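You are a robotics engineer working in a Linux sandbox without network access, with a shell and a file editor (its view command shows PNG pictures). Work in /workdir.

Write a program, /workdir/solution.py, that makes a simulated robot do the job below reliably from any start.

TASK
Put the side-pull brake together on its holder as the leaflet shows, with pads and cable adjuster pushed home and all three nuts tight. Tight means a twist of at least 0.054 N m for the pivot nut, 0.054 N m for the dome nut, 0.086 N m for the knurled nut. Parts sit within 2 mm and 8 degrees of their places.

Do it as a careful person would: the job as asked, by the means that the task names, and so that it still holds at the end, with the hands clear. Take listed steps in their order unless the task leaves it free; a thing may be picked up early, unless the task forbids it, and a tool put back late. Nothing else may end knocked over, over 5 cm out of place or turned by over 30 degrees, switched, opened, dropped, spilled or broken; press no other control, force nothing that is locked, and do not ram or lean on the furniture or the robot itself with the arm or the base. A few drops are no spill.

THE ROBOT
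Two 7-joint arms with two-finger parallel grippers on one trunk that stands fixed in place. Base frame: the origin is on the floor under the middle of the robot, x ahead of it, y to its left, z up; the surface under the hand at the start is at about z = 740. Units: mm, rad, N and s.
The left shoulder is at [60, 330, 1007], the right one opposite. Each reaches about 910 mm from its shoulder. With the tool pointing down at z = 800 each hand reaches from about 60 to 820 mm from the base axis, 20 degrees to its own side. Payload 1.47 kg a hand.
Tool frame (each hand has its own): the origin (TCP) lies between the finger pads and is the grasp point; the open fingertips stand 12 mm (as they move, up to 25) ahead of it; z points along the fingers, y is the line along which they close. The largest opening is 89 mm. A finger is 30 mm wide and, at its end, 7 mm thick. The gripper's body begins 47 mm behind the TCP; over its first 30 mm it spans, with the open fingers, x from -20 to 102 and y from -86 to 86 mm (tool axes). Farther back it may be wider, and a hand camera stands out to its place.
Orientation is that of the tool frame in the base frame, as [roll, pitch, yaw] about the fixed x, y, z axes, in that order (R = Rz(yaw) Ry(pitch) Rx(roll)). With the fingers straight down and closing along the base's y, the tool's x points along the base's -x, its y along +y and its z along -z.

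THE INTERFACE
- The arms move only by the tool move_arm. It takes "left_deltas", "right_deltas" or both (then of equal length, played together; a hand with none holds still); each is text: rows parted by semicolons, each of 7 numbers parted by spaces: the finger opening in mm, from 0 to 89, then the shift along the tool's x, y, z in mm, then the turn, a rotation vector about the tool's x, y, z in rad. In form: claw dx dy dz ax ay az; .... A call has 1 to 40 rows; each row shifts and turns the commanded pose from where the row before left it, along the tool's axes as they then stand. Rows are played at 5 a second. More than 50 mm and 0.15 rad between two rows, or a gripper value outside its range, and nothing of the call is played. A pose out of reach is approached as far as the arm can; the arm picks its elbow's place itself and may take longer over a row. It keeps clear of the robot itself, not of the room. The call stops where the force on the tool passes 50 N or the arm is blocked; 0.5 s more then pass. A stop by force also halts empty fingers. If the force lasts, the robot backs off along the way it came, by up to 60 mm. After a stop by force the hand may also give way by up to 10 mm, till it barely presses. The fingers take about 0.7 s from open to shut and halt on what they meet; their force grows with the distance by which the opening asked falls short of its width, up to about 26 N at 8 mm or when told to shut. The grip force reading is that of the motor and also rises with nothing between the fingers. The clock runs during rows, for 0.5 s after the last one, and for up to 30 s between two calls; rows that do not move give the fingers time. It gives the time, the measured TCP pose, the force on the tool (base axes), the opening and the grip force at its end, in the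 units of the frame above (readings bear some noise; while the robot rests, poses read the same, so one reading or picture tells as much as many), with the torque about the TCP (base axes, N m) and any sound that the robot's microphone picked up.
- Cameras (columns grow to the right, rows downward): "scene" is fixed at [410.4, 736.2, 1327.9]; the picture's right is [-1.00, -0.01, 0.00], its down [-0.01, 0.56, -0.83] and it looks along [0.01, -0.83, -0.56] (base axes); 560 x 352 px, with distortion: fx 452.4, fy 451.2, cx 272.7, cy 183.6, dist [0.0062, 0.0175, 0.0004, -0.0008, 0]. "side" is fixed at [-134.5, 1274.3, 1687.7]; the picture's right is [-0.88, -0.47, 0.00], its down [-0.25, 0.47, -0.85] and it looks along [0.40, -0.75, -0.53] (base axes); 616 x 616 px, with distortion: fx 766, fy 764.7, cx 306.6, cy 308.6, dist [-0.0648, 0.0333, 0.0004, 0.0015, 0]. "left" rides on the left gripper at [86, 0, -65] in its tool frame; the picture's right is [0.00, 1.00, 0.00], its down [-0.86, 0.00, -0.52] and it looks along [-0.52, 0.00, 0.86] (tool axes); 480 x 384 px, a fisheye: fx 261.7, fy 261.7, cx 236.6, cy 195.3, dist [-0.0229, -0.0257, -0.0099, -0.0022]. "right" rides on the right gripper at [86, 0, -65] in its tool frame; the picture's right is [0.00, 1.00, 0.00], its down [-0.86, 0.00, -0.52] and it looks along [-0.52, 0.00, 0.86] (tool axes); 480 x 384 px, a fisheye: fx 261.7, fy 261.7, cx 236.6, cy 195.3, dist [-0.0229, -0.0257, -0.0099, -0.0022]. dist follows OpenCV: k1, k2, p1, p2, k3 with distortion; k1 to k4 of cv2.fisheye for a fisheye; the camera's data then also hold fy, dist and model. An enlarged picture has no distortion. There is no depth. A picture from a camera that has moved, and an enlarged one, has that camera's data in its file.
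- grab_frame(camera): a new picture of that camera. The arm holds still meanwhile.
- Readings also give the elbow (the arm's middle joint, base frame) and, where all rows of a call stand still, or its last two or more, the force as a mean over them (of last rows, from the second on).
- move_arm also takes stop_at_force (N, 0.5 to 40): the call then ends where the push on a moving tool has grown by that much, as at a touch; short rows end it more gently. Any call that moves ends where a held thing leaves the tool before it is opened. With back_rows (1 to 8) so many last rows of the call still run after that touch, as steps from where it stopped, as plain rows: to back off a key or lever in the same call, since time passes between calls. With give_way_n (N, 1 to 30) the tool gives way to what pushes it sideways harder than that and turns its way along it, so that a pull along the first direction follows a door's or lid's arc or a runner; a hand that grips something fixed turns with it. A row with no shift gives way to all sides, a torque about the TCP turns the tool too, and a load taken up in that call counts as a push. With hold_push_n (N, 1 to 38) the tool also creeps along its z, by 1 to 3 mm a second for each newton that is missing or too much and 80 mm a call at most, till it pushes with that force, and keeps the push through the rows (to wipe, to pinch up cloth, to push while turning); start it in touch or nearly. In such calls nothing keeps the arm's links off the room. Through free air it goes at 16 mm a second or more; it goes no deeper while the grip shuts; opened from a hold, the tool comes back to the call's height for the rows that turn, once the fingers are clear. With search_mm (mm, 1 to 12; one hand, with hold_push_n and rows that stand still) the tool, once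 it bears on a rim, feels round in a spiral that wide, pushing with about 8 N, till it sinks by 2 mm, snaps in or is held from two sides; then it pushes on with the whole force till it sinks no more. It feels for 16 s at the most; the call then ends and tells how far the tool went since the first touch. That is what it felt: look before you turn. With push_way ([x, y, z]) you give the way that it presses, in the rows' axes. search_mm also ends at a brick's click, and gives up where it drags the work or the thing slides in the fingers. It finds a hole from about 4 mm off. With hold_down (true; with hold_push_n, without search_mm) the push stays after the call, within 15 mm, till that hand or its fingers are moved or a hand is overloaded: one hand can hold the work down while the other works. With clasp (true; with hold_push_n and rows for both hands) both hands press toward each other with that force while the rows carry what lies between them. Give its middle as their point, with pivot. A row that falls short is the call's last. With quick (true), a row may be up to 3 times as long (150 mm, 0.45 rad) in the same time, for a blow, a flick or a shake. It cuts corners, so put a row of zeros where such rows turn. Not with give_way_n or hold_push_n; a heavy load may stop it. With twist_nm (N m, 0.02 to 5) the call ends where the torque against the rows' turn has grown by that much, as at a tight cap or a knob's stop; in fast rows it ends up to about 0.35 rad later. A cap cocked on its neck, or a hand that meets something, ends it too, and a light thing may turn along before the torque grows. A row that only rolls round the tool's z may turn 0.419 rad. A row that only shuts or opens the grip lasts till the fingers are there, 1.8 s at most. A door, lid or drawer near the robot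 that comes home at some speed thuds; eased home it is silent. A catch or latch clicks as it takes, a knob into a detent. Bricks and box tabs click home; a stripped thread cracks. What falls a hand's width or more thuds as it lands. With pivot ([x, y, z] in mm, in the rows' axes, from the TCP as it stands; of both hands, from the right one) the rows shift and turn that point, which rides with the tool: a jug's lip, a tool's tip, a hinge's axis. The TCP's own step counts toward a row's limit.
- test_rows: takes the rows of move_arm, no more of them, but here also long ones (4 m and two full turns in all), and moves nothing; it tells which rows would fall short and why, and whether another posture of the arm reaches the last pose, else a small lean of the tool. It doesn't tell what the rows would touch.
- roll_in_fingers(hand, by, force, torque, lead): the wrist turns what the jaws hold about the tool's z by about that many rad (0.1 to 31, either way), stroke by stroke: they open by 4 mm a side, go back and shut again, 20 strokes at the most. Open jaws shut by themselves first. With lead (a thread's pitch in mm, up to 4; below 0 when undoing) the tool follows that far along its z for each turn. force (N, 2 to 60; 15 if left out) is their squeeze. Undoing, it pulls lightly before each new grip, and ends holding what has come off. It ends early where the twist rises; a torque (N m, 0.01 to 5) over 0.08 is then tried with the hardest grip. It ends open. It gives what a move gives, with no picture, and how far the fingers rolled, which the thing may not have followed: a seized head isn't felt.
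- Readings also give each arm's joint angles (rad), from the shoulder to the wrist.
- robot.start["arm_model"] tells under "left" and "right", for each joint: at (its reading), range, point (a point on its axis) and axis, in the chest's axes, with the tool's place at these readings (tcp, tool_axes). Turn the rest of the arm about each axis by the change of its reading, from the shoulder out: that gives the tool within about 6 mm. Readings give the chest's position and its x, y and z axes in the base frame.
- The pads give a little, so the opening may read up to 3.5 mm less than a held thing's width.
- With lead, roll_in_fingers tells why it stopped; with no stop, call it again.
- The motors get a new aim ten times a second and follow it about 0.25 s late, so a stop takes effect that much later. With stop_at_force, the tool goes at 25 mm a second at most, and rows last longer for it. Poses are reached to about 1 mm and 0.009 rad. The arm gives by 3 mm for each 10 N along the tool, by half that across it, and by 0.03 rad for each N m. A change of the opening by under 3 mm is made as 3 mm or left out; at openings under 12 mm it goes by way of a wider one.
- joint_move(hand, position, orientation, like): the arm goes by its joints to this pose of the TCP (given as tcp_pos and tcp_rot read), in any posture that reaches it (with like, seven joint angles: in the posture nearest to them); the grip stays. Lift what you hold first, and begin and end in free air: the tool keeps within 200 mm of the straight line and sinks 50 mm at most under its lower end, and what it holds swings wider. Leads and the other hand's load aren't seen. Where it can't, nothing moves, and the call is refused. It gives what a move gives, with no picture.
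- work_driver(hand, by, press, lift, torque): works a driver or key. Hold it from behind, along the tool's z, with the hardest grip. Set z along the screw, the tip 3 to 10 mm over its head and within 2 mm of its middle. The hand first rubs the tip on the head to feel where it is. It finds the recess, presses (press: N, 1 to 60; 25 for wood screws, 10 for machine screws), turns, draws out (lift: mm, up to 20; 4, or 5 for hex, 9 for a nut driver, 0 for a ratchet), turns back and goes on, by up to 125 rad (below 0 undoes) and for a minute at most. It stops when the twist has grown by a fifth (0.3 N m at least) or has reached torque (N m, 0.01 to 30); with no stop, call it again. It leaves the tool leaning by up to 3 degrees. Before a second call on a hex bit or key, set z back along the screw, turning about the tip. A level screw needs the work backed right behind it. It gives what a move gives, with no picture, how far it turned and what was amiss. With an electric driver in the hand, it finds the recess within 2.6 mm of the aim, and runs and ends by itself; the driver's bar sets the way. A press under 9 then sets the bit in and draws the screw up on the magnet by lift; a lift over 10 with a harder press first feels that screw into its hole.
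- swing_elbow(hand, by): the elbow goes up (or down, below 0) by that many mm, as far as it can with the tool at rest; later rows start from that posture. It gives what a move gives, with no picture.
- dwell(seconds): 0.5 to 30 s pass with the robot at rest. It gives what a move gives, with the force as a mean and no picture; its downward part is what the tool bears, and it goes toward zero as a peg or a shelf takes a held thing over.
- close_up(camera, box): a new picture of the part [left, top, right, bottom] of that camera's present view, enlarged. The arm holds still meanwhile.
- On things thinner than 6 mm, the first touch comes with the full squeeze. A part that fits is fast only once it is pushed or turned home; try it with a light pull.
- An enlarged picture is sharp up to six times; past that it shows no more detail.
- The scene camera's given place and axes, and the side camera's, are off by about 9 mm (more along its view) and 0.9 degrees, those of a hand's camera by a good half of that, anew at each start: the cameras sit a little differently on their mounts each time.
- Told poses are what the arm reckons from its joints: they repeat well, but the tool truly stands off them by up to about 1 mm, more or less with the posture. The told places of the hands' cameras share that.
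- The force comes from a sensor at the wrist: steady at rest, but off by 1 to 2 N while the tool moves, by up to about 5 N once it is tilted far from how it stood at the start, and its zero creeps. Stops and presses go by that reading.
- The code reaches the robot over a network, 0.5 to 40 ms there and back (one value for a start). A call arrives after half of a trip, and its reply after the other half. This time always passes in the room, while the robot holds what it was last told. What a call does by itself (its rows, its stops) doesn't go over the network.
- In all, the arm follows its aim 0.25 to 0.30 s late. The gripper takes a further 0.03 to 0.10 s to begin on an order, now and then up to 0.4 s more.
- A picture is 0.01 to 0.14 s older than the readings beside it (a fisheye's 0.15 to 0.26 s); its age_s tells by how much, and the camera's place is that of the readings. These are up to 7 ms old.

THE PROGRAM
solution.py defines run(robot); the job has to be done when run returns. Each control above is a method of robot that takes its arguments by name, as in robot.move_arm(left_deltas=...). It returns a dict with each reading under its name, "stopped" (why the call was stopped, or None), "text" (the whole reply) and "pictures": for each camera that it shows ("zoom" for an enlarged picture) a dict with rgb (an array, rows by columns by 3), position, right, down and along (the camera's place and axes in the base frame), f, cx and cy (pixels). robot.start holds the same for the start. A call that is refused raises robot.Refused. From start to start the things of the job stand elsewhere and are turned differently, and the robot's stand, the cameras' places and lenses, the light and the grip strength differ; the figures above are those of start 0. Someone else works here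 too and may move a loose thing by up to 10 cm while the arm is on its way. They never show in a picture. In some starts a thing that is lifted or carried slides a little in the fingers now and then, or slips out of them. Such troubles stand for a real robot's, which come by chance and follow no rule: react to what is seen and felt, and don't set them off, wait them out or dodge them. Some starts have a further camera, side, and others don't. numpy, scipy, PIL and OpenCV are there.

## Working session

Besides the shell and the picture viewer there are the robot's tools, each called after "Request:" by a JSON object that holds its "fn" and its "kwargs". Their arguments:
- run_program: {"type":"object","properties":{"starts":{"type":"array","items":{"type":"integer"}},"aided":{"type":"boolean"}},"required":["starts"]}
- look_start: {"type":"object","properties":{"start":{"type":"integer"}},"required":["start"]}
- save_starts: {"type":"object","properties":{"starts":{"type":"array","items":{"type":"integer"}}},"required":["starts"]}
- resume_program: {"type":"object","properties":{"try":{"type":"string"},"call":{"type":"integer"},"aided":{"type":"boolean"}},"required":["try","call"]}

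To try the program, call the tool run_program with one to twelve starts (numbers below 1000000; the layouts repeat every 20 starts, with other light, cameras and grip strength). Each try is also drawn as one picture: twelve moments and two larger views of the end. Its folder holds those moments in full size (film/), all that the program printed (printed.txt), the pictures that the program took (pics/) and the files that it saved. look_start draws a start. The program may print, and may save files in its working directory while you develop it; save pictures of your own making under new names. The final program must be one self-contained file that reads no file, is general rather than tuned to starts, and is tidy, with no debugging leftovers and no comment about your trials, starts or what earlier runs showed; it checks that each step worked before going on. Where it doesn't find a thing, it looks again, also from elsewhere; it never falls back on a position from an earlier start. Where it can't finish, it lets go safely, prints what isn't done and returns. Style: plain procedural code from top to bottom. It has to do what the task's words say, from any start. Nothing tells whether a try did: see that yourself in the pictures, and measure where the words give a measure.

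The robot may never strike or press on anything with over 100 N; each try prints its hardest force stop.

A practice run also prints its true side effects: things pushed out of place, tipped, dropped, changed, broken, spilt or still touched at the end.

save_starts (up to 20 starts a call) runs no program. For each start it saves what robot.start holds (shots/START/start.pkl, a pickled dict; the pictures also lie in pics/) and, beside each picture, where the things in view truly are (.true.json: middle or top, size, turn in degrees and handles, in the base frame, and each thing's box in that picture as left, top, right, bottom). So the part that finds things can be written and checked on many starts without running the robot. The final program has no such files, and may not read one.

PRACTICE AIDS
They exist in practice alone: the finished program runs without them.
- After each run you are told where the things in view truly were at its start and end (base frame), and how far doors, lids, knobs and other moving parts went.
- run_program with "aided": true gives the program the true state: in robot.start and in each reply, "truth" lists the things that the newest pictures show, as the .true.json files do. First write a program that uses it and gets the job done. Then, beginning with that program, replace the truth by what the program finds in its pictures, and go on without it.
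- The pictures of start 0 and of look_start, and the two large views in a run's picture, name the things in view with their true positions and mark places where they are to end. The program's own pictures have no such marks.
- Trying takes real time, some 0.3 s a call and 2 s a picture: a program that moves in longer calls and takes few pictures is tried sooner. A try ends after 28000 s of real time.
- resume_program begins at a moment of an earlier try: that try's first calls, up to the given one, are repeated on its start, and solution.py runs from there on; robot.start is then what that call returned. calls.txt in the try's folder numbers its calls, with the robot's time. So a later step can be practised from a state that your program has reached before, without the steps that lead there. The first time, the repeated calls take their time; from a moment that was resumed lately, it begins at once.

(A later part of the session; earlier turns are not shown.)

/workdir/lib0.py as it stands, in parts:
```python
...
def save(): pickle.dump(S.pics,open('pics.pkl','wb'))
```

Request:
{"fn": "run_program", "kwargs": {"starts": [524,526,527,528,529,530,531,533,534,536,537,543], "aided": false}}

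```text
start 524: the program ran to its end; ended at 1182 s after 766 calls; force stops 0; side effects: none; picture: runs/050_start524/film.png
truly, at the start (base frame, mm): pivot spacer middle [603.0, 212.0, 753.0], turned -151.0 degrees; return spring middle [585.0, 120.0, 760.0], turned -90.0 degrees; brass washer middle [520.0, 195.0, 758.0], turned -90.0 degrees; red brake arm middle [574.0, -192.0, 766.0], turned -90.0 degrees; nylon washer middle [520.0, 150.0, 758.0], turned -90.0 degrees; silver brake arm middle [337.0, -176.0, 751.0], turned 131.0 degrees; brass washer middle [520.0, 105.0, 758.0], turned -90.0 degrees; brake pad middle [332.0, -80.0, 761.0], turned 34.0 degrees; brake pad middle [412.0, 103.0, 770.0], turned 12.0 degrees; cable adjuster middle [392.0, 195.0, 755.0], turned -90.0 degrees; cable washer middle [460.0, 105.0, 758.0], turned -90.0 degrees; pivot nut middle [460.0, 195.0, 759.0], turned -90.0 degrees; dome nut middle [460.0, 150.0, 762.0], turned -90.0 degrees; knurled nut middle [608.0, 52.0, 753.0], turned -71.0 degrees; brake holder middle [521.0, -14.0, 779.0], turned -90.0 degrees; brake board middle [495.0, -20.0, 758.0], turned -90.0 degrees
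truly, at the end (base frame, mm): pivot spacer middle [535.0, -21.0, 771.0], turned 118.0 degrees; return spring middle [525.0, -21.0, 778.0], turned -90.0 degrees; brass washer middle [535.0, -21.0, 798.0], turned -148.0 degrees; red brake arm middle [510.0, -8.0, 784.0], turned -92.0 degrees; nylon washer middle [535.0, -21.0, 790.0], turned -15.0 degrees; silver brake arm middle [523.0, 6.0, 784.0], turned -90.0 degrees; brass washer middle [535.0, -21.0, 782.0], turned -149.0 degrees; brake pad middle [483.0, -37.0, 790.0], turned -91.0 degrees; brake pad middle [484.0, -4.0, 790.0], turned 91.0 degrees; cable adjuster middle [570.0, 35.0, 793.0], turned -91.0 degrees; cable washer middle [533.0, 35.0, 790.0], turned -121.0 degrees; pivot nut middle [535.0, -21.0, 802.0], turned 29.0 degrees; dome nut middle [535.0, -21.0, 810.0], turned -91.0 degrees; knurled nut middle [533.0, 35.0, 795.0], turned 12.0 degrees
The pivot spacer is fitted.
The return spring is fitted.
The first brass washer is fitted.
The red arm is fitted.
The nylon washer is fitted.
The silver arm is fitted.
The second brass washer is fitted.
The pivot nut is fitted.
The dome nut is fitted.
The red arm's pad is fitted.
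The silver arm's pad is fitted.
The cable adjuster is fitted.
The cable washer is fitted.
The knurled nut is fitted.

start 526: the program ran to its end; ended at 1241 s after 787 calls; force stops 0; side effects: none; picture: runs/050_start526/film.png
truly, at the start (base frame, mm): pivot spacer middle [596.0, 148.0, 744.0], turned 128.0 degrees; return spring middle [535.0, 120.0, 760.0], turned -90.0 degrees; brass washer middle [470.0, 195.0, 758.0], turned -90.0 degrees; red brake arm middle [542.0, -150.0, 759.0], turned -22.0 degrees; nylon washer middle [470.0, 150.0, 758.0], turned -90.0 degrees; silver brake arm middle [369.0, -204.0, 756.0], turned 128.0 degrees; brass washer middle [470.0, 105.0, 758.0], turned -90.0 degrees; brake pad middle [281.0, 30.0, 761.0], turned 39.0 degrees; brake pad middle [380.0, 37.0, 770.0], turned 77.0 degrees; cable adjuster middle [342.0, 195.0, 755.0], turned -90.0 degrees; cable washer middle [410.0, 105.0, 758.0], turned -90.0 degrees; pivot nut middle [410.0, 195.0, 759.0], turned -90.0 degrees; dome nut middle [410.0, 150.0, 762.0], turned -90.0 degrees; knurled nut middle [361.0, -51.0, 753.0], turned -143.0 degrees; brake holder middle [471.0, -14.0, 779.0], turned -90.0 degrees; brake board middle [445.0, -20.0, 758.0], turned -90.0 degrees
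truly, at the end (base frame, mm): pivot spacer middle [485.0, -20.0, 771.0], turned -143.0 degrees; return spring middle [475.0, -20.0, 778.0], turned -90.0 degrees; brass washer middle [485.0, -20.0, 798.0], turned -148.0 degrees; red brake arm middle [460.0, -7.0, 784.0], turned -91.0 degrees; nylon washer middle [485.0, -20.0, 790.0], turned -152.0 degrees; silver brake arm middle [473.0, 7.0, 784.0], turned -90.0 degrees; brass washer middle [485.0, -20.0, 782.0], turned -15.0 degrees; brake pad middle [433.0, -36.0, 790.0], turned -91.0 degrees; brake pad middle [433.0, -3.0, 790.0], turned 90.0 degrees; cable adjuster middle [520.0, 35.0, 793.0], turned -91.0 degrees; cable washer middle [483.0, 35.0, 790.0], turned 159.0 degrees; pivot nut middle [485.0, -20.0, 802.0], turned 30.0 degrees; dome nut middle [485.0, -20.0, 810.0], turned 30.0 degrees; knurled nut middle [483.0, 36.0, 795.0], turned -93.0 degrees
Trouble: the camera could not be calibrated.
The pivot spacer is fitted.
The return spring is fitted.
The first brass washer is fitted.
The red arm is fitted.
The nylon washer is fitted.
The silver arm is fitted.
The second brass washer is fitted.
The pivot nut is fitted.
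The dome nut is fitted.
The red arm's pad is fitted.
The silver arm's pad is fitted.
The cable adjuster is fitted.
The cable washer is fitted.
The knurled nut is fitted.

start 527: the program ran to its end; ended at 1890 s after 1311 calls; force stops 0; side effects: none; picture: runs/050_start527/film.png
truly, at the start (base frame, mm): pivot spacer middle [693.0, 125.0, 749.0], turned 92.0 degrees; return spring middle [635.0, 120.0, 760.0], turned -90.0 degrees; brass washer middle [570.0, 195.0, 758.0], turned -90.0 degrees; red brake arm middle [611.0, -267.0, 754.0], turned 0.0 degrees; nylon washer middle [570.0, 150.0, 758.0], turned -90.0 degrees; silver brake arm middle [420.0, -193.0, 751.0], turned 116.0 degrees; brass washer middle [570.0, 105.0, 758.0], turned -90.0 degrees; brake pad middle [375.0, 145.0, 745.0], turned -110.0 degrees; brake pad middle [468.0, 51.0, 770.0], turned 144.0 degrees; cable adjuster middle [442.0, 195.0, 755.0], turned -90.0 degrees; cable washer middle [510.0, 105.0, 758.0], turned -90.0 degrees; pivot nut middle [510.0, 195.0, 759.0], turned -90.0 degrees; dome nut middle [510.0, 150.0, 762.0], turned -90.0 degrees; knurled nut middle [471.0, -47.0, 753.0], turned 17.0 degrees; brake board middle [545.0, -20.0, 758.0], turned -90.0 degrees; brake holder middle [571.0, -14.0, 779.0], turned -90.0 degrees
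truly, at the end (base frame, mm): pivot spacer middle [585.0, -21.0, 771.0], turned -59.0 degrees; return spring middle [575.0, -21.0, 778.0], turned -93.0 degrees; brass washer middle [586.0, -21.0, 798.0], turned -15.0 degrees; red brake arm middle [560.0, -7.0, 784.0], turned -93.0 degrees; nylon washer middle [585.0, -21.0, 790.0], turned -22.0 degrees; silver brake arm middle [574.0, 6.0, 784.0], turned -91.0 degrees; brass washer middle [585.0, -21.0, 782.0], turned 177.0 degrees; brake pad middle [533.0, -36.0, 790.0], turned -93.0 degrees; brake pad middle [534.0, -3.0, 790.0], turned 88.0 degrees; cable adjuster middle [622.0, 34.0, 793.0], turned -92.0 degrees; cable washer middle [584.0, 35.0, 790.0], turned -119.0 degrees; pivot nut middle [586.0, -21.0, 802.0], turned -90.0 degrees; dome nut middle [586.0, -21.0, 810.0], turned -89.0 degrees; knurled nut middle [584.0, 35.0, 795.0], turned 13.0 degrees
The pivot spacer is fitted.
The return spring is fitted.
The first brass washer is fitted.
The red arm is fitted.
The nylon washer is fitted.
The silver arm is fitted.
The second brass washer is fitted.
Trouble: the pivot nut is not in the fingers.
The pivot nut is fitted.
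The dome nut is fitted.
The red arm's pad is fitted.
The silver arm's pad is fitted.
The cable adjuster is fitted.
The cable washer is fitted.
Trouble: the knurled nut does not come tight.
The knurled nut slips in the fingers before it shows the twist asked for.
The knurled nut is fitted.

start 528: the program ran to its end; ended at 1200 s after 745 calls; force stops 0; side effects: none; picture: runs/050_start528/film.png
truly, at the start (base frame, mm): pivot spacer middle [521.0, 74.0, 753.0], turned -169.0 degrees; return spring middle [485.0, 20.0, 760.0], turned -90.0 degrees; brass washer middle [420.0, 95.0, 758.0], turned -90.0 degrees; red brake arm middle [506.0, -237.0, 758.0], turned 176.0 degrees; nylon washer middle [420.0, 50.0, 758.0], turned -90.0 degrees; silver brake arm middle [313.0, -279.0, 756.0], turned -123.0 degrees; brass washer middle [420.0, 5.0, 758.0], turned -90.0 degrees; brake pad middle [233.0, -71.0, 761.0], turned 71.0 degrees; brake pad middle [515.0, -56.0, 770.0], turned 39.0 degrees; cable adjuster middle [292.0, 95.0, 755.0], turned -90.0 degrees; cable washer middle [360.0, 5.0, 758.0], turned -90.0 degrees; pivot nut middle [360.0, 95.0, 759.0], turned -90.0 degrees; dome nut middle [360.0, 50.0, 762.0], turned -90.0 degrees; knurled nut middle [315.0, -172.0, 753.0], turned -99.0 degrees; brake holder middle [421.0, -114.0, 779.0], turned -90.0 degrees; brake board middle [395.0, -120.0, 758.0], turned -90.0 degrees
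truly, at the end (base frame, mm): pivot spacer middle [435.0, -119.0, 771.0], turned -94.0 degrees; return spring middle [425.0, -119.0, 778.0], turned -91.0 degrees; brass washer middle [435.0, -118.0, 798.0], turned -148.0 degrees; red brake arm middle [410.0, -105.0, 784.0], turned -92.0 degrees; nylon washer middle [435.0, -118.0, 790.0], turned -154.0 degrees; silver brake arm middle [423.0, -92.0, 784.0], turned -90.0 degrees; brass washer middle [435.0, -119.0, 782.0], turned -150.0 degrees; brake pad middle [382.0, -134.0, 790.0], turned -92.0 degrees; brake pad middle [383.0, -101.0, 790.0], turned 87.0 degrees; cable adjuster middle [470.0, -63.0, 793.0], turned -89.0 degrees; cable washer middle [432.0, -63.0, 790.0], turned -113.0 degrees; pivot nut middle [435.0, -118.0, 802.0], turned -90.0 degrees; dome nut middle [435.0, -118.0, 810.0], turned 30.0 degrees; knurled nut middle [432.0, -62.0, 795.0], turned -143.0 degrees; brake board middle [395.0, -119.0, 758.0], turned -90.0 degrees; brake holder middle [421.0, -112.0, 779.0], turned -90.0 degrees
The pivot spacer is fitted.
The return spring is fitted.
The first brass washer is fitted.
The red arm is fitted.
The nylon washer is fitted.
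The silver arm is fitted.
The second brass washer is fitted.
The pivot nut is fitted.
The dome nut is fitted.
The red arm's pad is fitted.
The silver arm's pad is fitted.
The cable adjuster is fitted.
The cable washer is fitted.
The knurled nut is fitted.

start 529: the program ran to its end; ended at 1168 s after 708 calls; force stops 0; side effects: none; picture: runs/050_start529/film.png
truly, at the start (base frame, mm): pivot spacer middle [616.0, 164.0, 753.0], turned -143.0 degrees; return spring middle [585.0, 70.0, 760.0], turned -90.0 degrees; brass washer middle [520.0, 145.0, 758.0], turned -90.0 degrees; red brake arm middle [574.0, -242.0, 766.0], turned -90.0 degrees; nylon washer middle [520.0, 100.0, 758.0], turned -90.0 degrees; silver brake arm middle [428.0, -256.0, 756.0], turned 111.0 degrees; brass washer middle [520.0, 55.0, 758.0], turned -90.0 degrees; brake pad middle [381.0, -111.0, 770.0], turned 162.0 degrees; brake pad middle [426.0, -8.0, 770.0], turned 144.0 degrees; cable adjuster middle [392.0, 145.0, 755.0], turned -90.0 degrees; cable washer middle [460.0, 55.0, 758.0], turned -90.0 degrees; pivot nut middle [460.0, 145.0, 759.0], turned -90.0 degrees; dome nut middle [460.0, 100.0, 762.0], turned -90.0 degrees; knurled nut middle [400.0, -140.0, 753.0], turned -90.0 degrees; brake holder middle [521.0, -64.0, 779.0], turned -90.0 degrees; brake board middle [495.0, -70.0, 758.0], turned -90.0 degrees
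truly, at the end (base frame, mm): pivot spacer middle [536.0, -69.0, 771.0], turned -69.0 degrees; return spring middle [526.0, -69.0, 778.0], turned -90.0 degrees; brass washer middle [536.0, -69.0, 798.0], turned -149.0 degrees; red brake arm middle [511.0, -56.0, 784.0], turned -92.0 degrees; nylon washer middle [536.0, -69.0, 790.0], turned -17.0 degrees; silver brake arm middle [524.0, -43.0, 784.0], turned -90.0 degrees; brass washer middle [536.0, -70.0, 782.0], turned -15.0 degrees; brake pad middle [483.0, -85.0, 790.0], turned -92.0 degrees; brake pad middle [484.0, -52.0, 790.0], turned 90.0 degrees; cable adjuster middle [570.0, -13.0, 793.0], turned -89.0 degrees; cable washer middle [533.0, -13.0, 790.0], turned -111.0 degrees; pivot nut middle [536.0, -69.0, 802.0], turned -90.0 degrees; dome nut middle [536.0, -69.0, 810.0], turned 29.0 degrees; knurled nut middle [533.0, -13.0, 795.0], turned -136.0 degrees
The pivot spacer is fitted.
The return spring is fitted.
The first brass washer is fitted.
The red arm is fitted.
The nylon washer is fitted.
The silver arm is fitted.
The second brass washer is fitted.
The pivot nut is fitted.
The dome nut is fitted.
The red arm's pad is fitted.
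The silver arm's pad is fitted.
The cable adjuster is fitted.
The cable washer is fitted.
The knurled nut is fitted.

start 530: the program ran to its end; ended at 1350 s after 857 calls; force stops 0; side effects: none; picture: runs/050_start530/film.png
truly, at the start (base frame, mm): pivot spacer middle [550.0, 269.0, 744.0], turned 166.0 degrees; return spring middle [485.0, 170.0, 760.0], turned -90.0 degrees; brass washer middle [420.0, 245.0, 758.0], turned -90.0 degrees; red brake arm middle [481.0, -145.0, 759.0], turned -172.0 degrees; nylon washer middle [420.0, 200.0, 758.0], turned -90.0 degrees; silver brake arm middle [280.0, -192.0, 751.0], turned -58.0 degrees; brass washer middle [420.0, 155.0, 758.0], turned -90.0 degrees; brake pad middle [446.0, -52.0, 770.0], turned 81.0 degrees; brake pad middle [503.0, -12.0, 770.0], turned 176.0 degrees; cable adjuster middle [292.0, 245.0, 755.0], turned -90.0 degrees; cable washer middle [360.0, 155.0, 758.0], turned -90.0 degrees; pivot nut middle [360.0, 245.0, 759.0], turned -90.0 degrees; dome nut middle [360.0, 200.0, 762.0], turned -90.0 degrees; knurled nut middle [521.0, 62.0, 753.0], turned 4.0 degrees; brake leaflet middle [664.0, 29.0, 873.0], turned -88.0 degrees; brake holder middle [421.0, 36.0, 779.0], turned -90.0 degrees
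truly, at the end (base frame, mm): pivot spacer middle [436.0, 31.0, 771.0], turned -113.0 degrees; return spring middle [426.0, 32.0, 778.0], turned -92.0 degrees; brass washer middle [436.0, 31.0, 798.0], turned 180.0 degrees; red brake arm middle [410.0, 45.0, 784.0], turned -91.0 degrees; nylon washer middle [436.0, 31.0, 790.0], turned -154.0 degrees; silver brake arm middle [424.0, 58.0, 784.0], turned -90.0 degrees; brass washer middle [436.0, 31.0, 782.0], turned 178.0 degrees; brake pad middle [384.0, 48.0, 790.0], turned 90.0 degrees; brake pad middle [384.0, 15.0, 790.0], turned -91.0 degrees; cable adjuster middle [471.0, 87.0, 793.0], turned -89.0 degrees; cable washer middle [433.0, 88.0, 790.0], turned -111.0 degrees; pivot nut middle [436.0, 31.0, 802.0], turned 30.0 degrees; dome nut middle [436.0, 31.0, 810.0], turned -92.0 degrees; knurled nut middle [433.0, 88.0, 795.0], turned 32.0 degrees
Trouble: the pivot spacer is not where it was.
The pivot spacer is fitted.
The return spring is fitted.
The first brass washer is fitted.
The red arm is fitted.
The nylon washer is fitted.
The silver arm is fitted.
The second brass washer is fitted.
Trouble: the pivot nut is not where it was.
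The pivot nut is fitted.
The dome nut is fitted.
The red arm's pad is fitted.
The silver arm's pad is fitted.
The cable adjuster is fitted.
The cable washer is fitted.
The knurled nut is fitted.

start 531: the program ran to its end; ended at 1426 s after 854 calls; force stops 0; side effects: none; picture: runs/050_start531/film.png
truly, at the start (base frame, mm): pivot spacer middle [518.0, 236.0, 749.0], turned 2.0 degrees; return spring middle [535.0, 120.0, 760.0], turned -90.0 degrees; brass washer middle [470.0, 195.0, 758.0], turned -90.0 degrees; red brake arm middle [542.0, -170.0, 760.0], turned -58.0 degrees; nylon washer middle [470.0, 150.0, 758.0], turned -90.0 degrees; silver brake arm middle [366.0, -259.0, 751.0], turned -7.0 degrees; brass washer middle [470.0, 105.0, 758.0], turned -90.0 degrees; brake pad middle [283.0, 160.0, 745.0], turned -73.0 degrees; brake pad middle [361.0, 117.0, 770.0], turned 68.0 degrees; cable adjuster middle [342.0, 195.0, 755.0], turned -90.0 degrees; cable washer middle [410.0, 105.0, 758.0], turned -90.0 degrees; pivot nut middle [410.0, 195.0, 759.0], turned -90.0 degrees; dome nut middle [410.0, 150.0, 762.0], turned -90.0 degrees; knurled nut middle [369.0, -35.0, 753.0], turned 162.0 degrees; brake holder middle [471.0, -14.0, 779.0], turned -90.0 degrees; brake board middle [445.0, -20.0, 758.0], turned -90.0 degrees
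truly, at the end (base frame, mm): pivot spacer middle [486.0, -20.0, 771.0], turned -147.0 degrees; return spring middle [476.0, -20.0, 778.0], turned -90.0 degrees; brass washer middle [486.0, -20.0, 798.0], turned -12.0 degrees; red brake arm middle [461.0, -7.0, 784.0], turned -92.0 degrees; nylon washer middle [486.0, -20.0, 790.0], turned -17.0 degrees; silver brake arm middle [474.0, 7.0, 784.0], turned -90.0 degrees; brass washer middle [486.0, -20.0, 782.0], turned -14.0 degrees; brake pad middle [433.0, -36.0, 790.0], turned -92.0 degrees; brake pad middle [434.0, -3.0, 790.0], turned 89.0 degrees; cable adjuster middle [521.0, 36.0, 793.0], turned -89.0 degrees; cable washer middle [483.0, 36.0, 790.0], turned -110.0 degrees; pivot nut middle [486.0, -20.0, 802.0], turned -90.0 degrees; dome nut middle [486.0, -20.0, 810.0], turned -91.0 degrees; knurled nut middle [483.0, 36.0, 795.0], turned -131.0 degrees
Trouble: the left arm cannot change its posture.
The pivot spacer is fitted.
The return spring is fitted.
The first brass washer is fitted.
The red arm is fitted.
The nylon washer is fitted.
The silver arm is fitted.
The second brass washer is fitted.
The pivot nut is fitted.
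The dome nut is fitted.
The red arm's pad is fitted.
The silver arm's pad is fitted.
The cable adjuster is fitted.
The cable washer is fitted.
The knurled nut is fitted.

start 533: the program ran to its end; ended at 967 s after 718 calls; force stops 0; side effects: none; picture: runs/050_start533/film.png
truly, at the start (base frame, mm): pivot spacer middle [673.0, 272.0, 744.0], turned -110.0 degrees; return spring middle [535.0, 170.0, 760.0], turned -90.0 degrees; brass washer middle [470.0, 245.0, 758.0], turned -90.0 degrees; red brake arm middle [529.0, -208.0, 759.0], turned 30.0 degrees; nylon washer middle [470.0, 200.0, 758.0], turned -90.0 degrees; silver brake arm middle [449.0, -99.0, 756.0], turned -92.0 degrees; brass washer middle [470.0, 155.0, 758.0], turned -90.0 degrees; brake pad middle [280.0, 208.0, 761.0], turned -143.0 degrees; brake pad middle [434.0, 126.0, 770.0], turned 124.0 degrees; cable adjuster middle [342.0, 245.0, 755.0], turned -90.0 degrees; cable washer middle [410.0, 155.0, 758.0], turned -90.0 degrees; pivot nut middle [410.0, 245.0, 759.0], turned -90.0 degrees; dome nut middle [410.0, 200.0, 762.0], turned -90.0 degrees; knurled nut middle [560.0, 65.0, 753.0], turned -108.0 degrees; brake holder middle [471.0, 36.0, 779.0], turned -90.0 degrees; brake board middle [445.0, 30.0, 758.0], turned -90.0 degrees
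truly, at the end (base frame, mm): pivot spacer middle [485.0, 29.0, 771.0], turned -35.0 degrees; return spring middle [474.0, 29.0, 778.0], turned -89.0 degrees; brass washer middle [484.0, 29.0, 798.0], turned 172.0 degrees; red brake arm middle [459.0, 41.0, 784.0], turned -89.0 degrees; nylon washer middle [484.0, 29.0, 790.0], turned -147.0 degrees; silver brake arm middle [472.0, 56.0, 784.0], turned -91.0 degrees; brass washer middle [485.0, 29.0, 782.0], turned -179.0 degrees; brake pad middle [280.0, 208.0, 761.0], turned -143.0 degrees; brake pad middle [434.0, 126.0, 770.0], turned 124.0 degrees; cable adjuster middle [342.0, 245.0, 756.0], turned -90.0 degrees; cable washer middle [409.0, 154.0, 758.0], turned -85.0 degrees; pivot nut middle [397.0, 178.0, 754.0], turned -122.0 degrees; dome nut middle [410.0, 200.0, 762.0], turned -90.0 degrees; knurled nut middle [560.0, 65.0, 753.0], turned -108.0 degrees; brake board middle [445.0, 30.0, 758.0], turned -90.0 degrees; brake holder middle [470.0, 35.0, 779.0], turned -90.0 degrees
Trouble: the pivot spacer is not where it was.
The pivot spacer is fitted.
The return spring is fitted.
The first brass washer is fitted.
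Trouble: the red arm is not on its seat.
The red arm is fitted.
The nylon washer is fitted.
The silver arm is fitted.
The second brass washer is fitted.
Trouble: stopped in row 9 (left hand): the held thing left the tool; the commanded pose is now the measured one.
Trouble: the arm fell short.
Trouble: the fingers could not get round the pivot nut.
Trouble: the fingers could not get round the pivot nut.
Trouble: the left arm cannot change its posture.
Not finished: the left arm cannot change its posture. Not fitted: pivot nut, dome nut, red arm's pad, silver arm's pad, cable adjuster, cable washer, knurled nut
Trouble: the left arm cannot change its posture.
Trouble: the left arm cannot change its posture.
Trouble: the left arm cannot change its posture.
The hand is not clear of the work: the left arm cannot change its posture.

start 534: the program ran to its end; ended at 1245 s after 780 calls; force stops 0; side effects: none; picture: runs/050_start534/film.png
truly, at the start (base frame, mm): pivot spacer middle [559.0, 244.0, 744.0], turned 121.0 degrees; return spring middle [535.0, 120.0, 760.0], turned -90.0 degrees; brass washer middle [470.0, 195.0, 758.0], turned -90.0 degrees; red brake arm middle [546.0, -181.0, 759.0], turned 114.0 degrees; nylon washer middle [470.0, 150.0, 758.0], turned -90.0 degrees; silver brake arm middle [418.0, -177.0, 756.0], turned 144.0 degrees; brass washer middle [470.0, 105.0, 758.0], turned -90.0 degrees; brake pad middle [501.0, 212.0, 770.0], turned 39.0 degrees; brake pad middle [374.0, -1.0, 770.0], turned -161.0 degrees; cable adjuster middle [342.0, 195.0, 755.0], turned -90.0 degrees; cable washer middle [410.0, 105.0, 758.0], turned -90.0 degrees; pivot nut middle [410.0, 195.0, 759.0], turned -90.0 degrees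; dome nut middle [410.0, 150.0, 762.0], turned -90.0 degrees; knurled nut middle [560.0, -61.0, 753.0], turned 51.0 degrees; brake holder middle [471.0, -14.0, 779.0], turned -90.0 degrees; brake board middle [445.0, -20.0, 758.0], turned -90.0 degrees
truly, at the end (base frame, mm): pivot spacer middle [486.0, -20.0, 771.0], turned 136.0 degrees; return spring middle [476.0, -20.0, 778.0], turned -91.0 degrees; brass washer middle [486.0, -20.0, 798.0], turned -180.0 degrees; red brake arm middle [461.0, -7.0, 784.0], turned -92.0 degrees; nylon washer middle [485.0, -20.0, 790.0], turned -151.0 degrees; silver brake arm middle [474.0, 7.0, 784.0], turned -90.0 degrees; brass washer middle [486.0, -20.0, 782.0], turned -150.0 degrees; brake pad middle [433.0, -36.0, 790.0], turned -92.0 degrees; brake pad middle [434.0, -3.0, 790.0], turned 90.0 degrees; cable adjuster middle [520.0, 36.0, 793.0], turned -84.0 degrees; cable washer middle [484.0, 36.0, 790.0], turned -115.0 degrees; pivot nut middle [486.0, -20.0, 802.0], turned -90.0 degrees; dome nut middle [486.0, -20.0, 810.0], turned -90.0 degrees; knurled nut middle [483.0, 36.0, 795.0], turned -51.0 degrees
The pivot spacer is fitted.
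The return spring is fitted.
The first brass washer is fitted.
The red arm is fitted.
The nylon washer is fitted.
The silver arm is fitted.
The second brass washer is fitted.
The pivot nut is fitted.
The dome nut is fitted.
The red arm's pad is fitted.
The silver arm's pad is fitted.
Trouble: the cable adjuster is not where it was.
The cable adjuster is fitted.
The cable washer is fitted.
The knurled nut is fitted.

start 536: the program ran to its end; ended at 1255 s after 772 calls; force stops 0; side effects: none; picture: runs/050_start536/film.png
truly, at the start (base frame, mm): pivot spacer middle [547.0, -206.0, 753.0], turned 2.0 degrees; return spring middle [535.0, 20.0, 760.0], turned -90.0 degrees; brass washer middle [470.0, 95.0, 758.0], turned -90.0 degrees; red brake arm middle [538.0, -335.0, 758.0], turned 77.0 degrees; nylon washer middle [470.0, 50.0, 758.0], turned -90.0 degrees; silver brake arm middle [328.0, -105.0, 751.0], turned -63.0 degrees; brass washer middle [470.0, 5.0, 758.0], turned -90.0 degrees; brake pad middle [389.0, 144.0, 761.0], turned 170.0 degrees; brake pad middle [345.0, -25.0, 770.0], turned -90.0 degrees; cable adjuster middle [342.0, 95.0, 755.0], turned -90.0 degrees; cable washer middle [410.0, 5.0, 758.0], turned -90.0 degrees; pivot nut middle [410.0, 95.0, 759.0], turned -90.0 degrees; dome nut middle [410.0, 50.0, 762.0], turned -90.0 degrees; knurled nut middle [572.0, -108.0, 753.0], turned -126.0 degrees; brake holder middle [471.0, -114.0, 779.0], turned -90.0 degrees; brake board middle [445.0, -120.0, 758.0], turned -90.0 degrees
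truly, at the end (base frame, mm): pivot spacer middle [485.0, -120.0, 771.0], turned -14.0 degrees; return spring middle [475.0, -120.0, 778.0], turned -91.0 degrees; brass washer middle [486.0, -120.0, 798.0], turned -12.0 degrees; red brake arm middle [460.0, -107.0, 784.0], turned -92.0 degrees; nylon washer middle [485.0, -120.0, 790.0], turned -16.0 degrees; silver brake arm middle [473.0, -93.0, 784.0], turned -90.0 degrees; brass washer middle [485.0, -120.0, 782.0], turned -105.0 degrees; brake pad middle [433.0, -103.0, 790.0], turned 89.0 degrees; brake pad middle [433.0, -136.0, 790.0], turned -92.0 degrees; cable adjuster middle [520.0, -64.0, 793.0], turned -91.0 degrees; cable washer middle [483.0, -65.0, 790.0], turned -116.0 degrees; pivot nut middle [485.0, -120.0, 802.0], turned 30.0 degrees; dome nut middle [485.0, -120.0, 810.0], turned -90.0 degrees; knurled nut middle [483.0, -64.0, 795.0], turned 130.0 degrees; brake board middle [445.0, -120.0, 758.0], turned -90.0 degrees
The pivot spacer is fitted.
The return spring is fitted.
The first brass washer is fitted.
The red arm is fitted.
The nylon washer is fitted.
The silver arm is fitted.
The second brass washer is fitted.
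The pivot nut is fitted.
The dome nut is fitted.
The red arm's pad is fitted.
The silver arm's pad is fitted.
The cable adjuster is fitted.
The cable washer is fitted.
Trouble: the knurled nut is not where it was.
The knurled nut is fitted.

start 537: the program ran to its end; ended at 1260 s after 801 calls; force stops 0; side effects: none; picture: runs/050_start537/film.png
truly, at the start (base frame, mm): pivot spacer middle [541.0, 249.0, 749.0], turned -118.0 degrees; return spring middle [485.0, 170.0, 760.0], turned -90.0 degrees; brass washer middle [420.0, 245.0, 758.0], turned -90.0 degrees; red brake arm middle [484.0, -153.0, 761.0], turned 83.0 degrees; nylon washer middle [420.0, 200.0, 758.0], turned -90.0 degrees; silver brake arm middle [297.0, -139.0, 756.0], turned -79.0 degrees; brass washer middle [420.0, 155.0, 758.0], turned -90.0 degrees; brake pad middle [262.0, 125.0, 770.0], turned 176.0 degrees; brake pad middle [296.0, -8.0, 770.0], turned -133.0 degrees; cable adjuster middle [292.0, 245.0, 755.0], turned -90.0 degrees; cable washer middle [360.0, 155.0, 758.0], turned -90.0 degrees; pivot nut middle [360.0, 245.0, 759.0], turned -90.0 degrees; dome nut middle [360.0, 200.0, 762.0], turned -90.0 degrees; knurled nut middle [305.0, 36.0, 753.0], turned 26.0 degrees; brake holder middle [421.0, 36.0, 779.0], turned -90.0 degrees; brake board middle [395.0, 30.0, 758.0], turned -90.0 degrees
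truly, at the end (base frame, mm): pivot spacer middle [435.0, 30.0, 771.0], turned -65.0 degrees; return spring middle [425.0, 30.0, 778.0], turned -90.0 degrees; brass washer middle [435.0, 30.0, 798.0], turned -15.0 degrees; red brake arm middle [410.0, 43.0, 784.0], turned -92.0 degrees; nylon washer middle [435.0, 30.0, 790.0], turned -17.0 degrees; silver brake arm middle [423.0, 57.0, 784.0], turned -90.0 degrees; brass washer middle [435.0, 30.0, 782.0], turned -16.0 degrees; brake pad middle [383.0, 47.0, 790.0], turned 88.0 degrees; brake pad middle [383.0, 14.0, 790.0], turned -92.0 degrees; cable adjuster middle [470.0, 86.0, 793.0], turned -89.0 degrees; cable washer middle [432.0, 86.0, 790.0], turned -111.0 degrees; pivot nut middle [435.0, 30.0, 802.0], turned -90.0 degrees; dome nut middle [435.0, 30.0, 810.0], turned -90.0 degrees; knurled nut middle [433.0, 86.0, 795.0], turned 3.0 degrees
The pivot spacer is fitted.
The return spring is fitted.
The first brass washer is fitted.
The red arm is fitted.
The nylon washer is fitted.
The silver arm is fitted.
The second brass washer is fitted.
The pivot nut is fitted.
The dome nut is fitted.
The red arm's pad is fitted.
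The silver arm's pad is fitted.
The cable adjuster is fitted.
The cable washer is fitted.
The knurled nut is fitted.

start 543: the program ran to its end; ended at 1270 s after 808 calls; force stops 0; side effects: none; picture: runs/050_start543/film.png
truly, at the start (base frame, mm): pivot spacer middle [702.0, 51.0, 744.0], turned -110.0 degrees; return spring middle [635.0, 70.0, 760.0], turned -90.0 degrees; brass washer middle [570.0, 145.0, 758.0], turned -90.0 degrees; red brake arm middle [624.0, -242.0, 766.0], turned -90.0 degrees; nylon washer middle [570.0, 100.0, 758.0], turned -90.0 degrees; silver brake arm middle [447.0, -214.0, 756.0], turned -101.0 degrees; brass washer middle [570.0, 55.0, 758.0], turned -90.0 degrees; brake pad middle [382.0, 125.0, 761.0], turned -168.0 degrees; brake pad middle [473.0, -12.0, 770.0], turned -47.0 degrees; cable adjuster middle [442.0, 145.0, 755.0], turned -90.0 degrees; cable washer middle [510.0, 55.0, 758.0], turned -90.0 degrees; pivot nut middle [510.0, 145.0, 759.0], turned -90.0 degrees; dome nut middle [510.0, 100.0, 762.0], turned -90.0 degrees; knurled nut middle [451.0, -96.0, 753.0], turned -141.0 degrees; brake holder middle [571.0, -64.0, 779.0], turned -90.0 degrees; brake board middle [545.0, -70.0, 758.0], turned -90.0 degrees
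truly, at the end (base frame, mm): pivot spacer middle [586.0, -71.0, 771.0], turned -14.0 degrees; return spring middle [576.0, -71.0, 778.0], turned -90.0 degrees; brass washer middle [586.0, -71.0, 798.0], turned -149.0 degrees; red brake arm middle [561.0, -58.0, 784.0], turned -92.0 degrees; nylon washer middle [586.0, -71.0, 790.0], turned 178.0 degrees; silver brake arm middle [574.0, -44.0, 784.0], turned -90.0 degrees; brass washer middle [586.0, -71.0, 782.0], turned -180.0 degrees; brake pad middle [534.0, -54.0, 790.0], turned 89.0 degrees; brake pad middle [533.0, -87.0, 790.0], turned -92.0 degrees; cable adjuster middle [620.0, -15.0, 793.0], turned -91.0 degrees; cable washer middle [583.0, -15.0, 790.0], turned -114.0 degrees; pivot nut middle [586.0, -71.0, 802.0], turned -90.0 degrees; dome nut middle [586.0, -71.0, 810.0], turned 29.0 degrees; knurled nut middle [583.0, -15.0, 795.0], turned -179.0 degrees
The pivot spacer is fitted.
The return spring is fitted.
The first brass washer is fitted.
The red arm is fitted.
The nylon washer is fitted.
The silver arm is fitted.
The second brass washer is fitted.
The pivot nut is fitted.
The dome nut is fitted.
The red arm's pad is fitted.
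The silver arm's pad is fitted.
The cable adjuster is fitted.
The cable washer is fitted.
The knurled nut is fitted.
```

View /workdir/runs/050_start533/film.png

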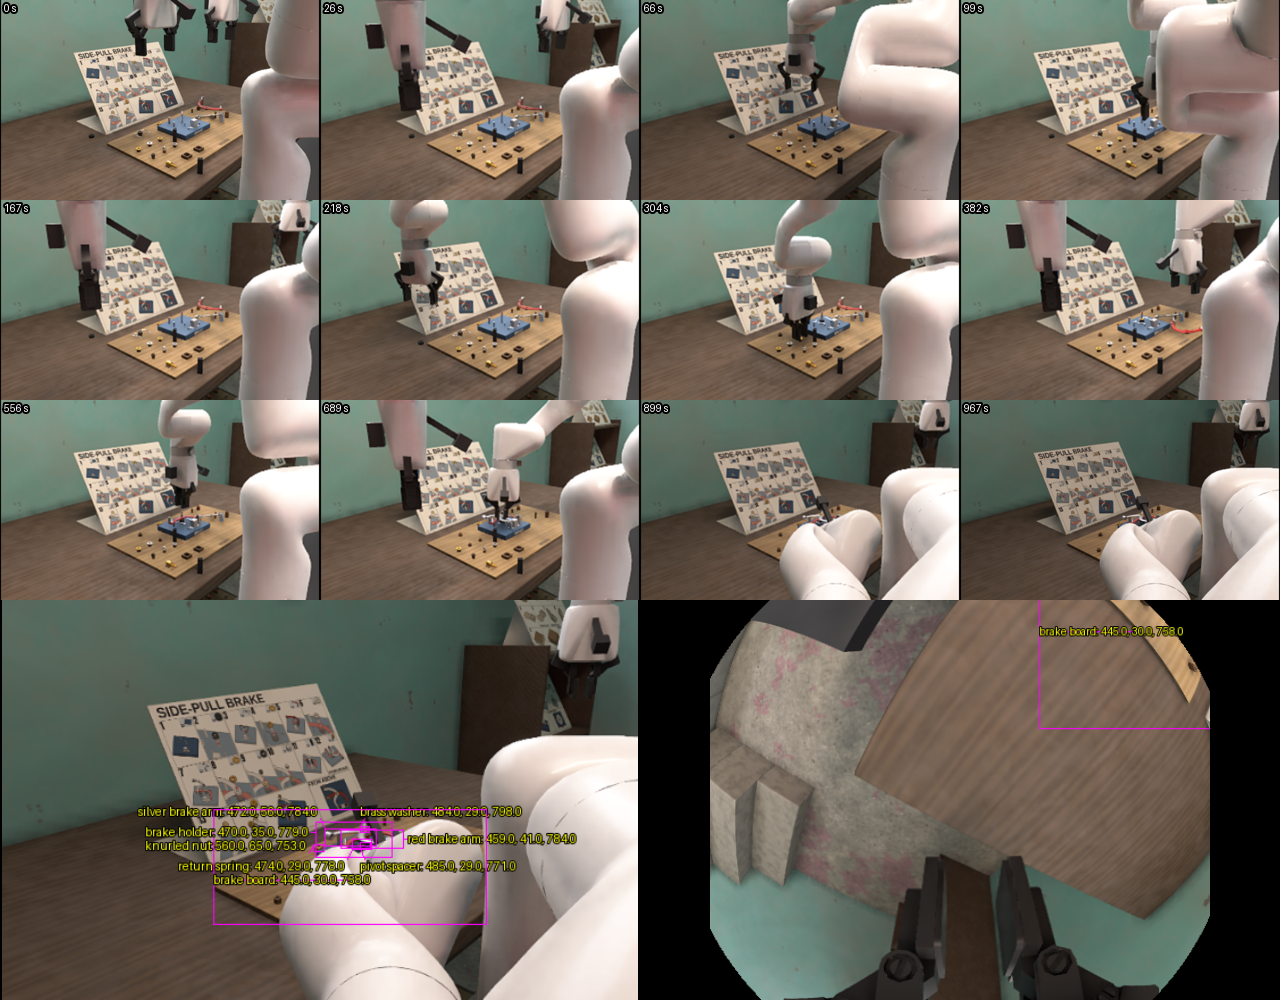

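```bash
cd /workdir; tail -75 runs/050_start533/calls.txt | tr '\n' ';' ; echo; ls runs/050_start533/pics | grep png | tail -30 | tr '\n' ' '; echo; ls runs/050_start533 runs/050_start527; grep -n "joint_move" runs/050_start531/calls.txt runs/050_start533/calls.txt; ls runs/050_start527/pics | grep png | tail -12 | tr '\n' ' '; python3 - <<'E'
import glob
from PIL import Image, ImageDraw
ds=sorted(glob.glob('/workdir/runs/050_start*'))
W=Image.new('RGB',(4*440,3*440))
for i,d in enumerate(ds):
    f=sorted(glob.glob(d+'/pics/*zoom*.png'),key=lambda p:int(p.split('/')[-1].split('_')[0]))[-1]
    im=Image.open(f).convert('RGB').resize((440,440))
    ImageDraw.Draw(im).text((5,5),d[-3:]+' '+f.split('/')[-1],fill=(255,255,0))
    W.paste(im,((i%4)*440,(i//4)*440))
W.save('/workdir/pics/last050.png')
E
```

```text
644 911.0 s move_arm;645 911.8 s move_arm;646 912.5 s move_arm;647 913.3 s move_arm;648 914.0 s move_arm;649 914.8 s move_arm;650 915.5 s move_arm;651 916.3 s move_arm;652 917.0 s move_arm;653 917.8 s move_arm;654 918.6 s move_arm;655 919.3 s move_arm;656 920.1 s move_arm;657 920.8 s move_arm;658 921.6 s move_arm;659 922.4 s move_arm;660 923.1 s move_arm;661 923.9 s move_arm;662 924.7 s move_arm;663 925.5 s move_arm;664 926.2 s move_arm;665 927.0 s move_arm;666 927.7 s move_arm;667 928.5 s move_arm;668 929.2 s move_arm;669 930.0 s move_arm;670 930.8 s move_arm;671 931.5 s move_arm;672 932.3 s move_arm;673 933.0 s move_arm;674 933.8 s move_arm;675 934.5 s move_arm;676 935.3 s move_arm;677 936.0 s move_arm;678 936.8 s move_arm;679 937.5 s move_arm;680 938.3 s move_arm;681 939.1 s move_arm;682 939.9 s move_arm;683 940.6 s move_arm;684 941.4 s move_arm;685 942.1 s move_arm;686 942.9 s move_arm;687 943.7 s move_arm;688 944.4 s move_arm;689 945.2 s move_arm;690 945.9 s move_arm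;691 946.7 s move_arm;692 947.4 s move_arm;693 948.2 s move_arm;694 948.9 s move_arm;695 949.7 s move_arm;696 950.5 s move_arm;697 951.2 s move_arm;698 952.0 s move_arm;699 952.7 s move_arm;700 953.5 s move_arm;701 954.3 s move_arm;702 955.1 s move_arm;703 955.9 s move_arm;704 956.6 s move_arm;705 957.4 s move_arm;706 958.1 s move_arm;707 958.9 s move_arm;708 959.7 s move_arm;709 960.4 s move_arm;710 961.2 s move_arm;711 961.9 s move_arm;712 962.7 s move_arm;713 963.4 s move_arm;714 964.2 s move_arm;715 964.9 s move_arm;716 965.7 s move_arm;717 966.5 s move_arm;718 967.2 s move_arm;
378_zoom.png 390_zoom.png 395_zoom.png 414_zoom.png 417_zoom.png 421_zoom.png 432_zoom.png 445_zoom.png 450_zoom.png 460_zoom.png 470_zoom.png 475_zoom.png 490_zoom.png 493_zoom.png 497_zoom.png 500_zoom.png 503_zoom.png 506_zoom.png 509_zoom.png 512_zoom.png 515_zoom.png 518_zoom.png 523_zoom.png 556_zoom.png 559_zoom.png 565_zoom.png 575_zoom.png 578_zoom.png 581_zoom.png 586_zoom.png 
runs/050_start527:
calls.txt
film
film.png
pics
printed.txt
solution.py

runs/050_start533:
calls.txt
film
film.png
pics
printed.txt
solution.py
runs/050_start531/calls.txt:122:122 193.2 s joint_move
runs/050_start531/calls.txt:123:123 194.8 s joint_move
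runs/050_start531/calls.txt:350:350 582.2 s joint_move
runs/050_start531/calls.txt:351:351 584.6 s joint_move
runs/050_start531/calls.txt:474:474 858.7 s joint_move
runs/050_start531/calls.txt:475:475 861.1 s joint_move
runs/050_start531/calls.txt:483:483 889.7 s joint_move
runs/050_start531/calls.txt:484:484 891.2 s joint_move
runs/050_start533/calls.txt:80:80 110.8 s joint_move
runs/050_start533/calls.txt:81:81 113.1 s joint_move
runs/050_start533/calls.txt:505:505 833.2 s joint_move
runs/050_start533/calls.txt:506:506 833.9 s joint_move
runs/050_start533/calls.txt:507:507 835.6 s joint_move
589_zoom.png 599_zoom.png 613_zoom.png 622_zoom.png 627_zoom.png 637_zoom.png 645_zoom.png 651_zoom.png 661_zoom.png 950_zoom.png 953_zoom.png 958_zoom.png 
```

View /workdir/pics/last050.png

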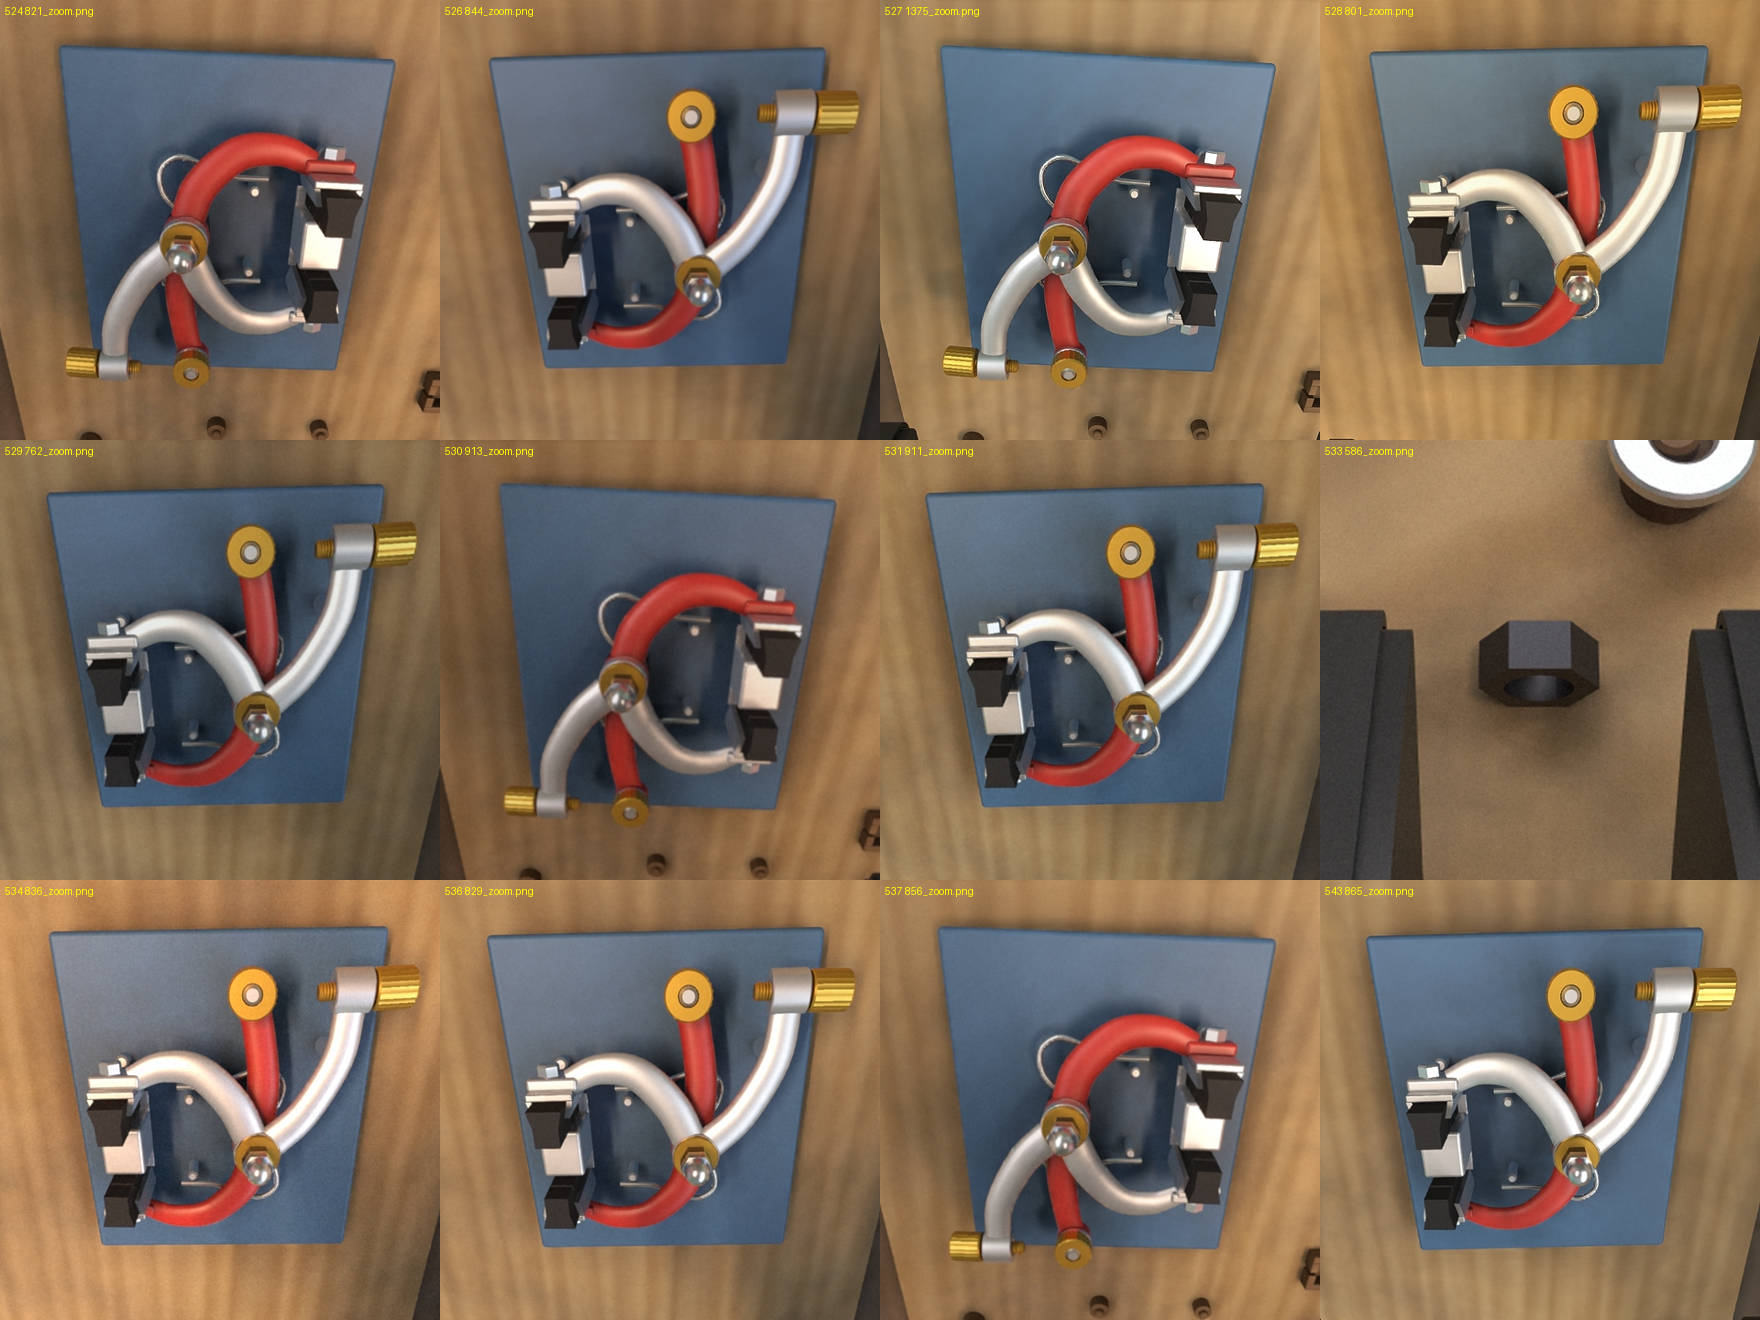

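```bash
cd /workdir && cat > t36.py <<'E'
import glob,json,numpy as np
# start: (knurled start x,y,yaw), (end x,y,yaw), red arm's end yaw
T={524:((608,52,-71),(533,35,12),-92),526:((361,-51,-143),(483,36,-93),-91),527:((471,-47,17),(584,35,13),-93),
528:((315,-172,-99),(432,-62,-143),-92),529:((400,-140,-90),(533,-13,-136),-92),530:((521,62,4),(433,88,32),-91),
531:((369,-35,162),(483,36,-131),-92),534:((560,-61,51),(483,36,-51),-92),537:((305,36,26),(433,86,3),-92),543:((451,-96,-141),(583,-15,-179),-92)}
for s,(a,b,arm) in T.items():
    fs=sorted(glob.glob(f'runs/050_start{s}/pics/*zoom.json'),key=lambda p:int(p.split('/')[-1].split('_')[0]))
    J=[(f.split('/')[-1],json.load(open(f))) for f in fs]
    def hit(j,z):
        p,d=np.array(j['position']),np.array(j['along']); return (p+d*(z-p[2])/d[2])[:2],p[2]
    def yaw(j):
        # heading of the camera's offset from the aim point is not needed: use the picture's right
        return np.degrees(np.arctan2(j['right'][1],j['right'][0]))
    ks=[k for k,(n,j) in enumerate(J) if np.linalg.norm(hit(j,753)[0]-a[:2])<10 and hit(j,753)[1]<890]
    if not ks: print(s,'no hover picture saved'); continue
    k=ks[-1]; (n0,j0),(n1,j1)=J[k],J[k+1]
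    d=yaw(j1)-yaw(j0)
    print(s,n0,n1,'2nd aims at',hit(j1,795)[0].round(),'turn in hand',round(d,1),'past whole turns',round((a[2]+d-b[2]+180)%360-180,1),'arm',arm)
E
python3 t36.py; cmp solution.py runs/050_start524/solution.py && echo "solution.py is the tested file"
```

```text
524 no hover picture saved
526 no hover picture saved
527 no hover picture saved
528 no hover picture saved
529 no hover picture saved
530 no hover picture saved
531 no hover picture saved
534 no hover picture saved
537 no hover picture saved
543 no hover picture saved
solution.py is the tested file
```

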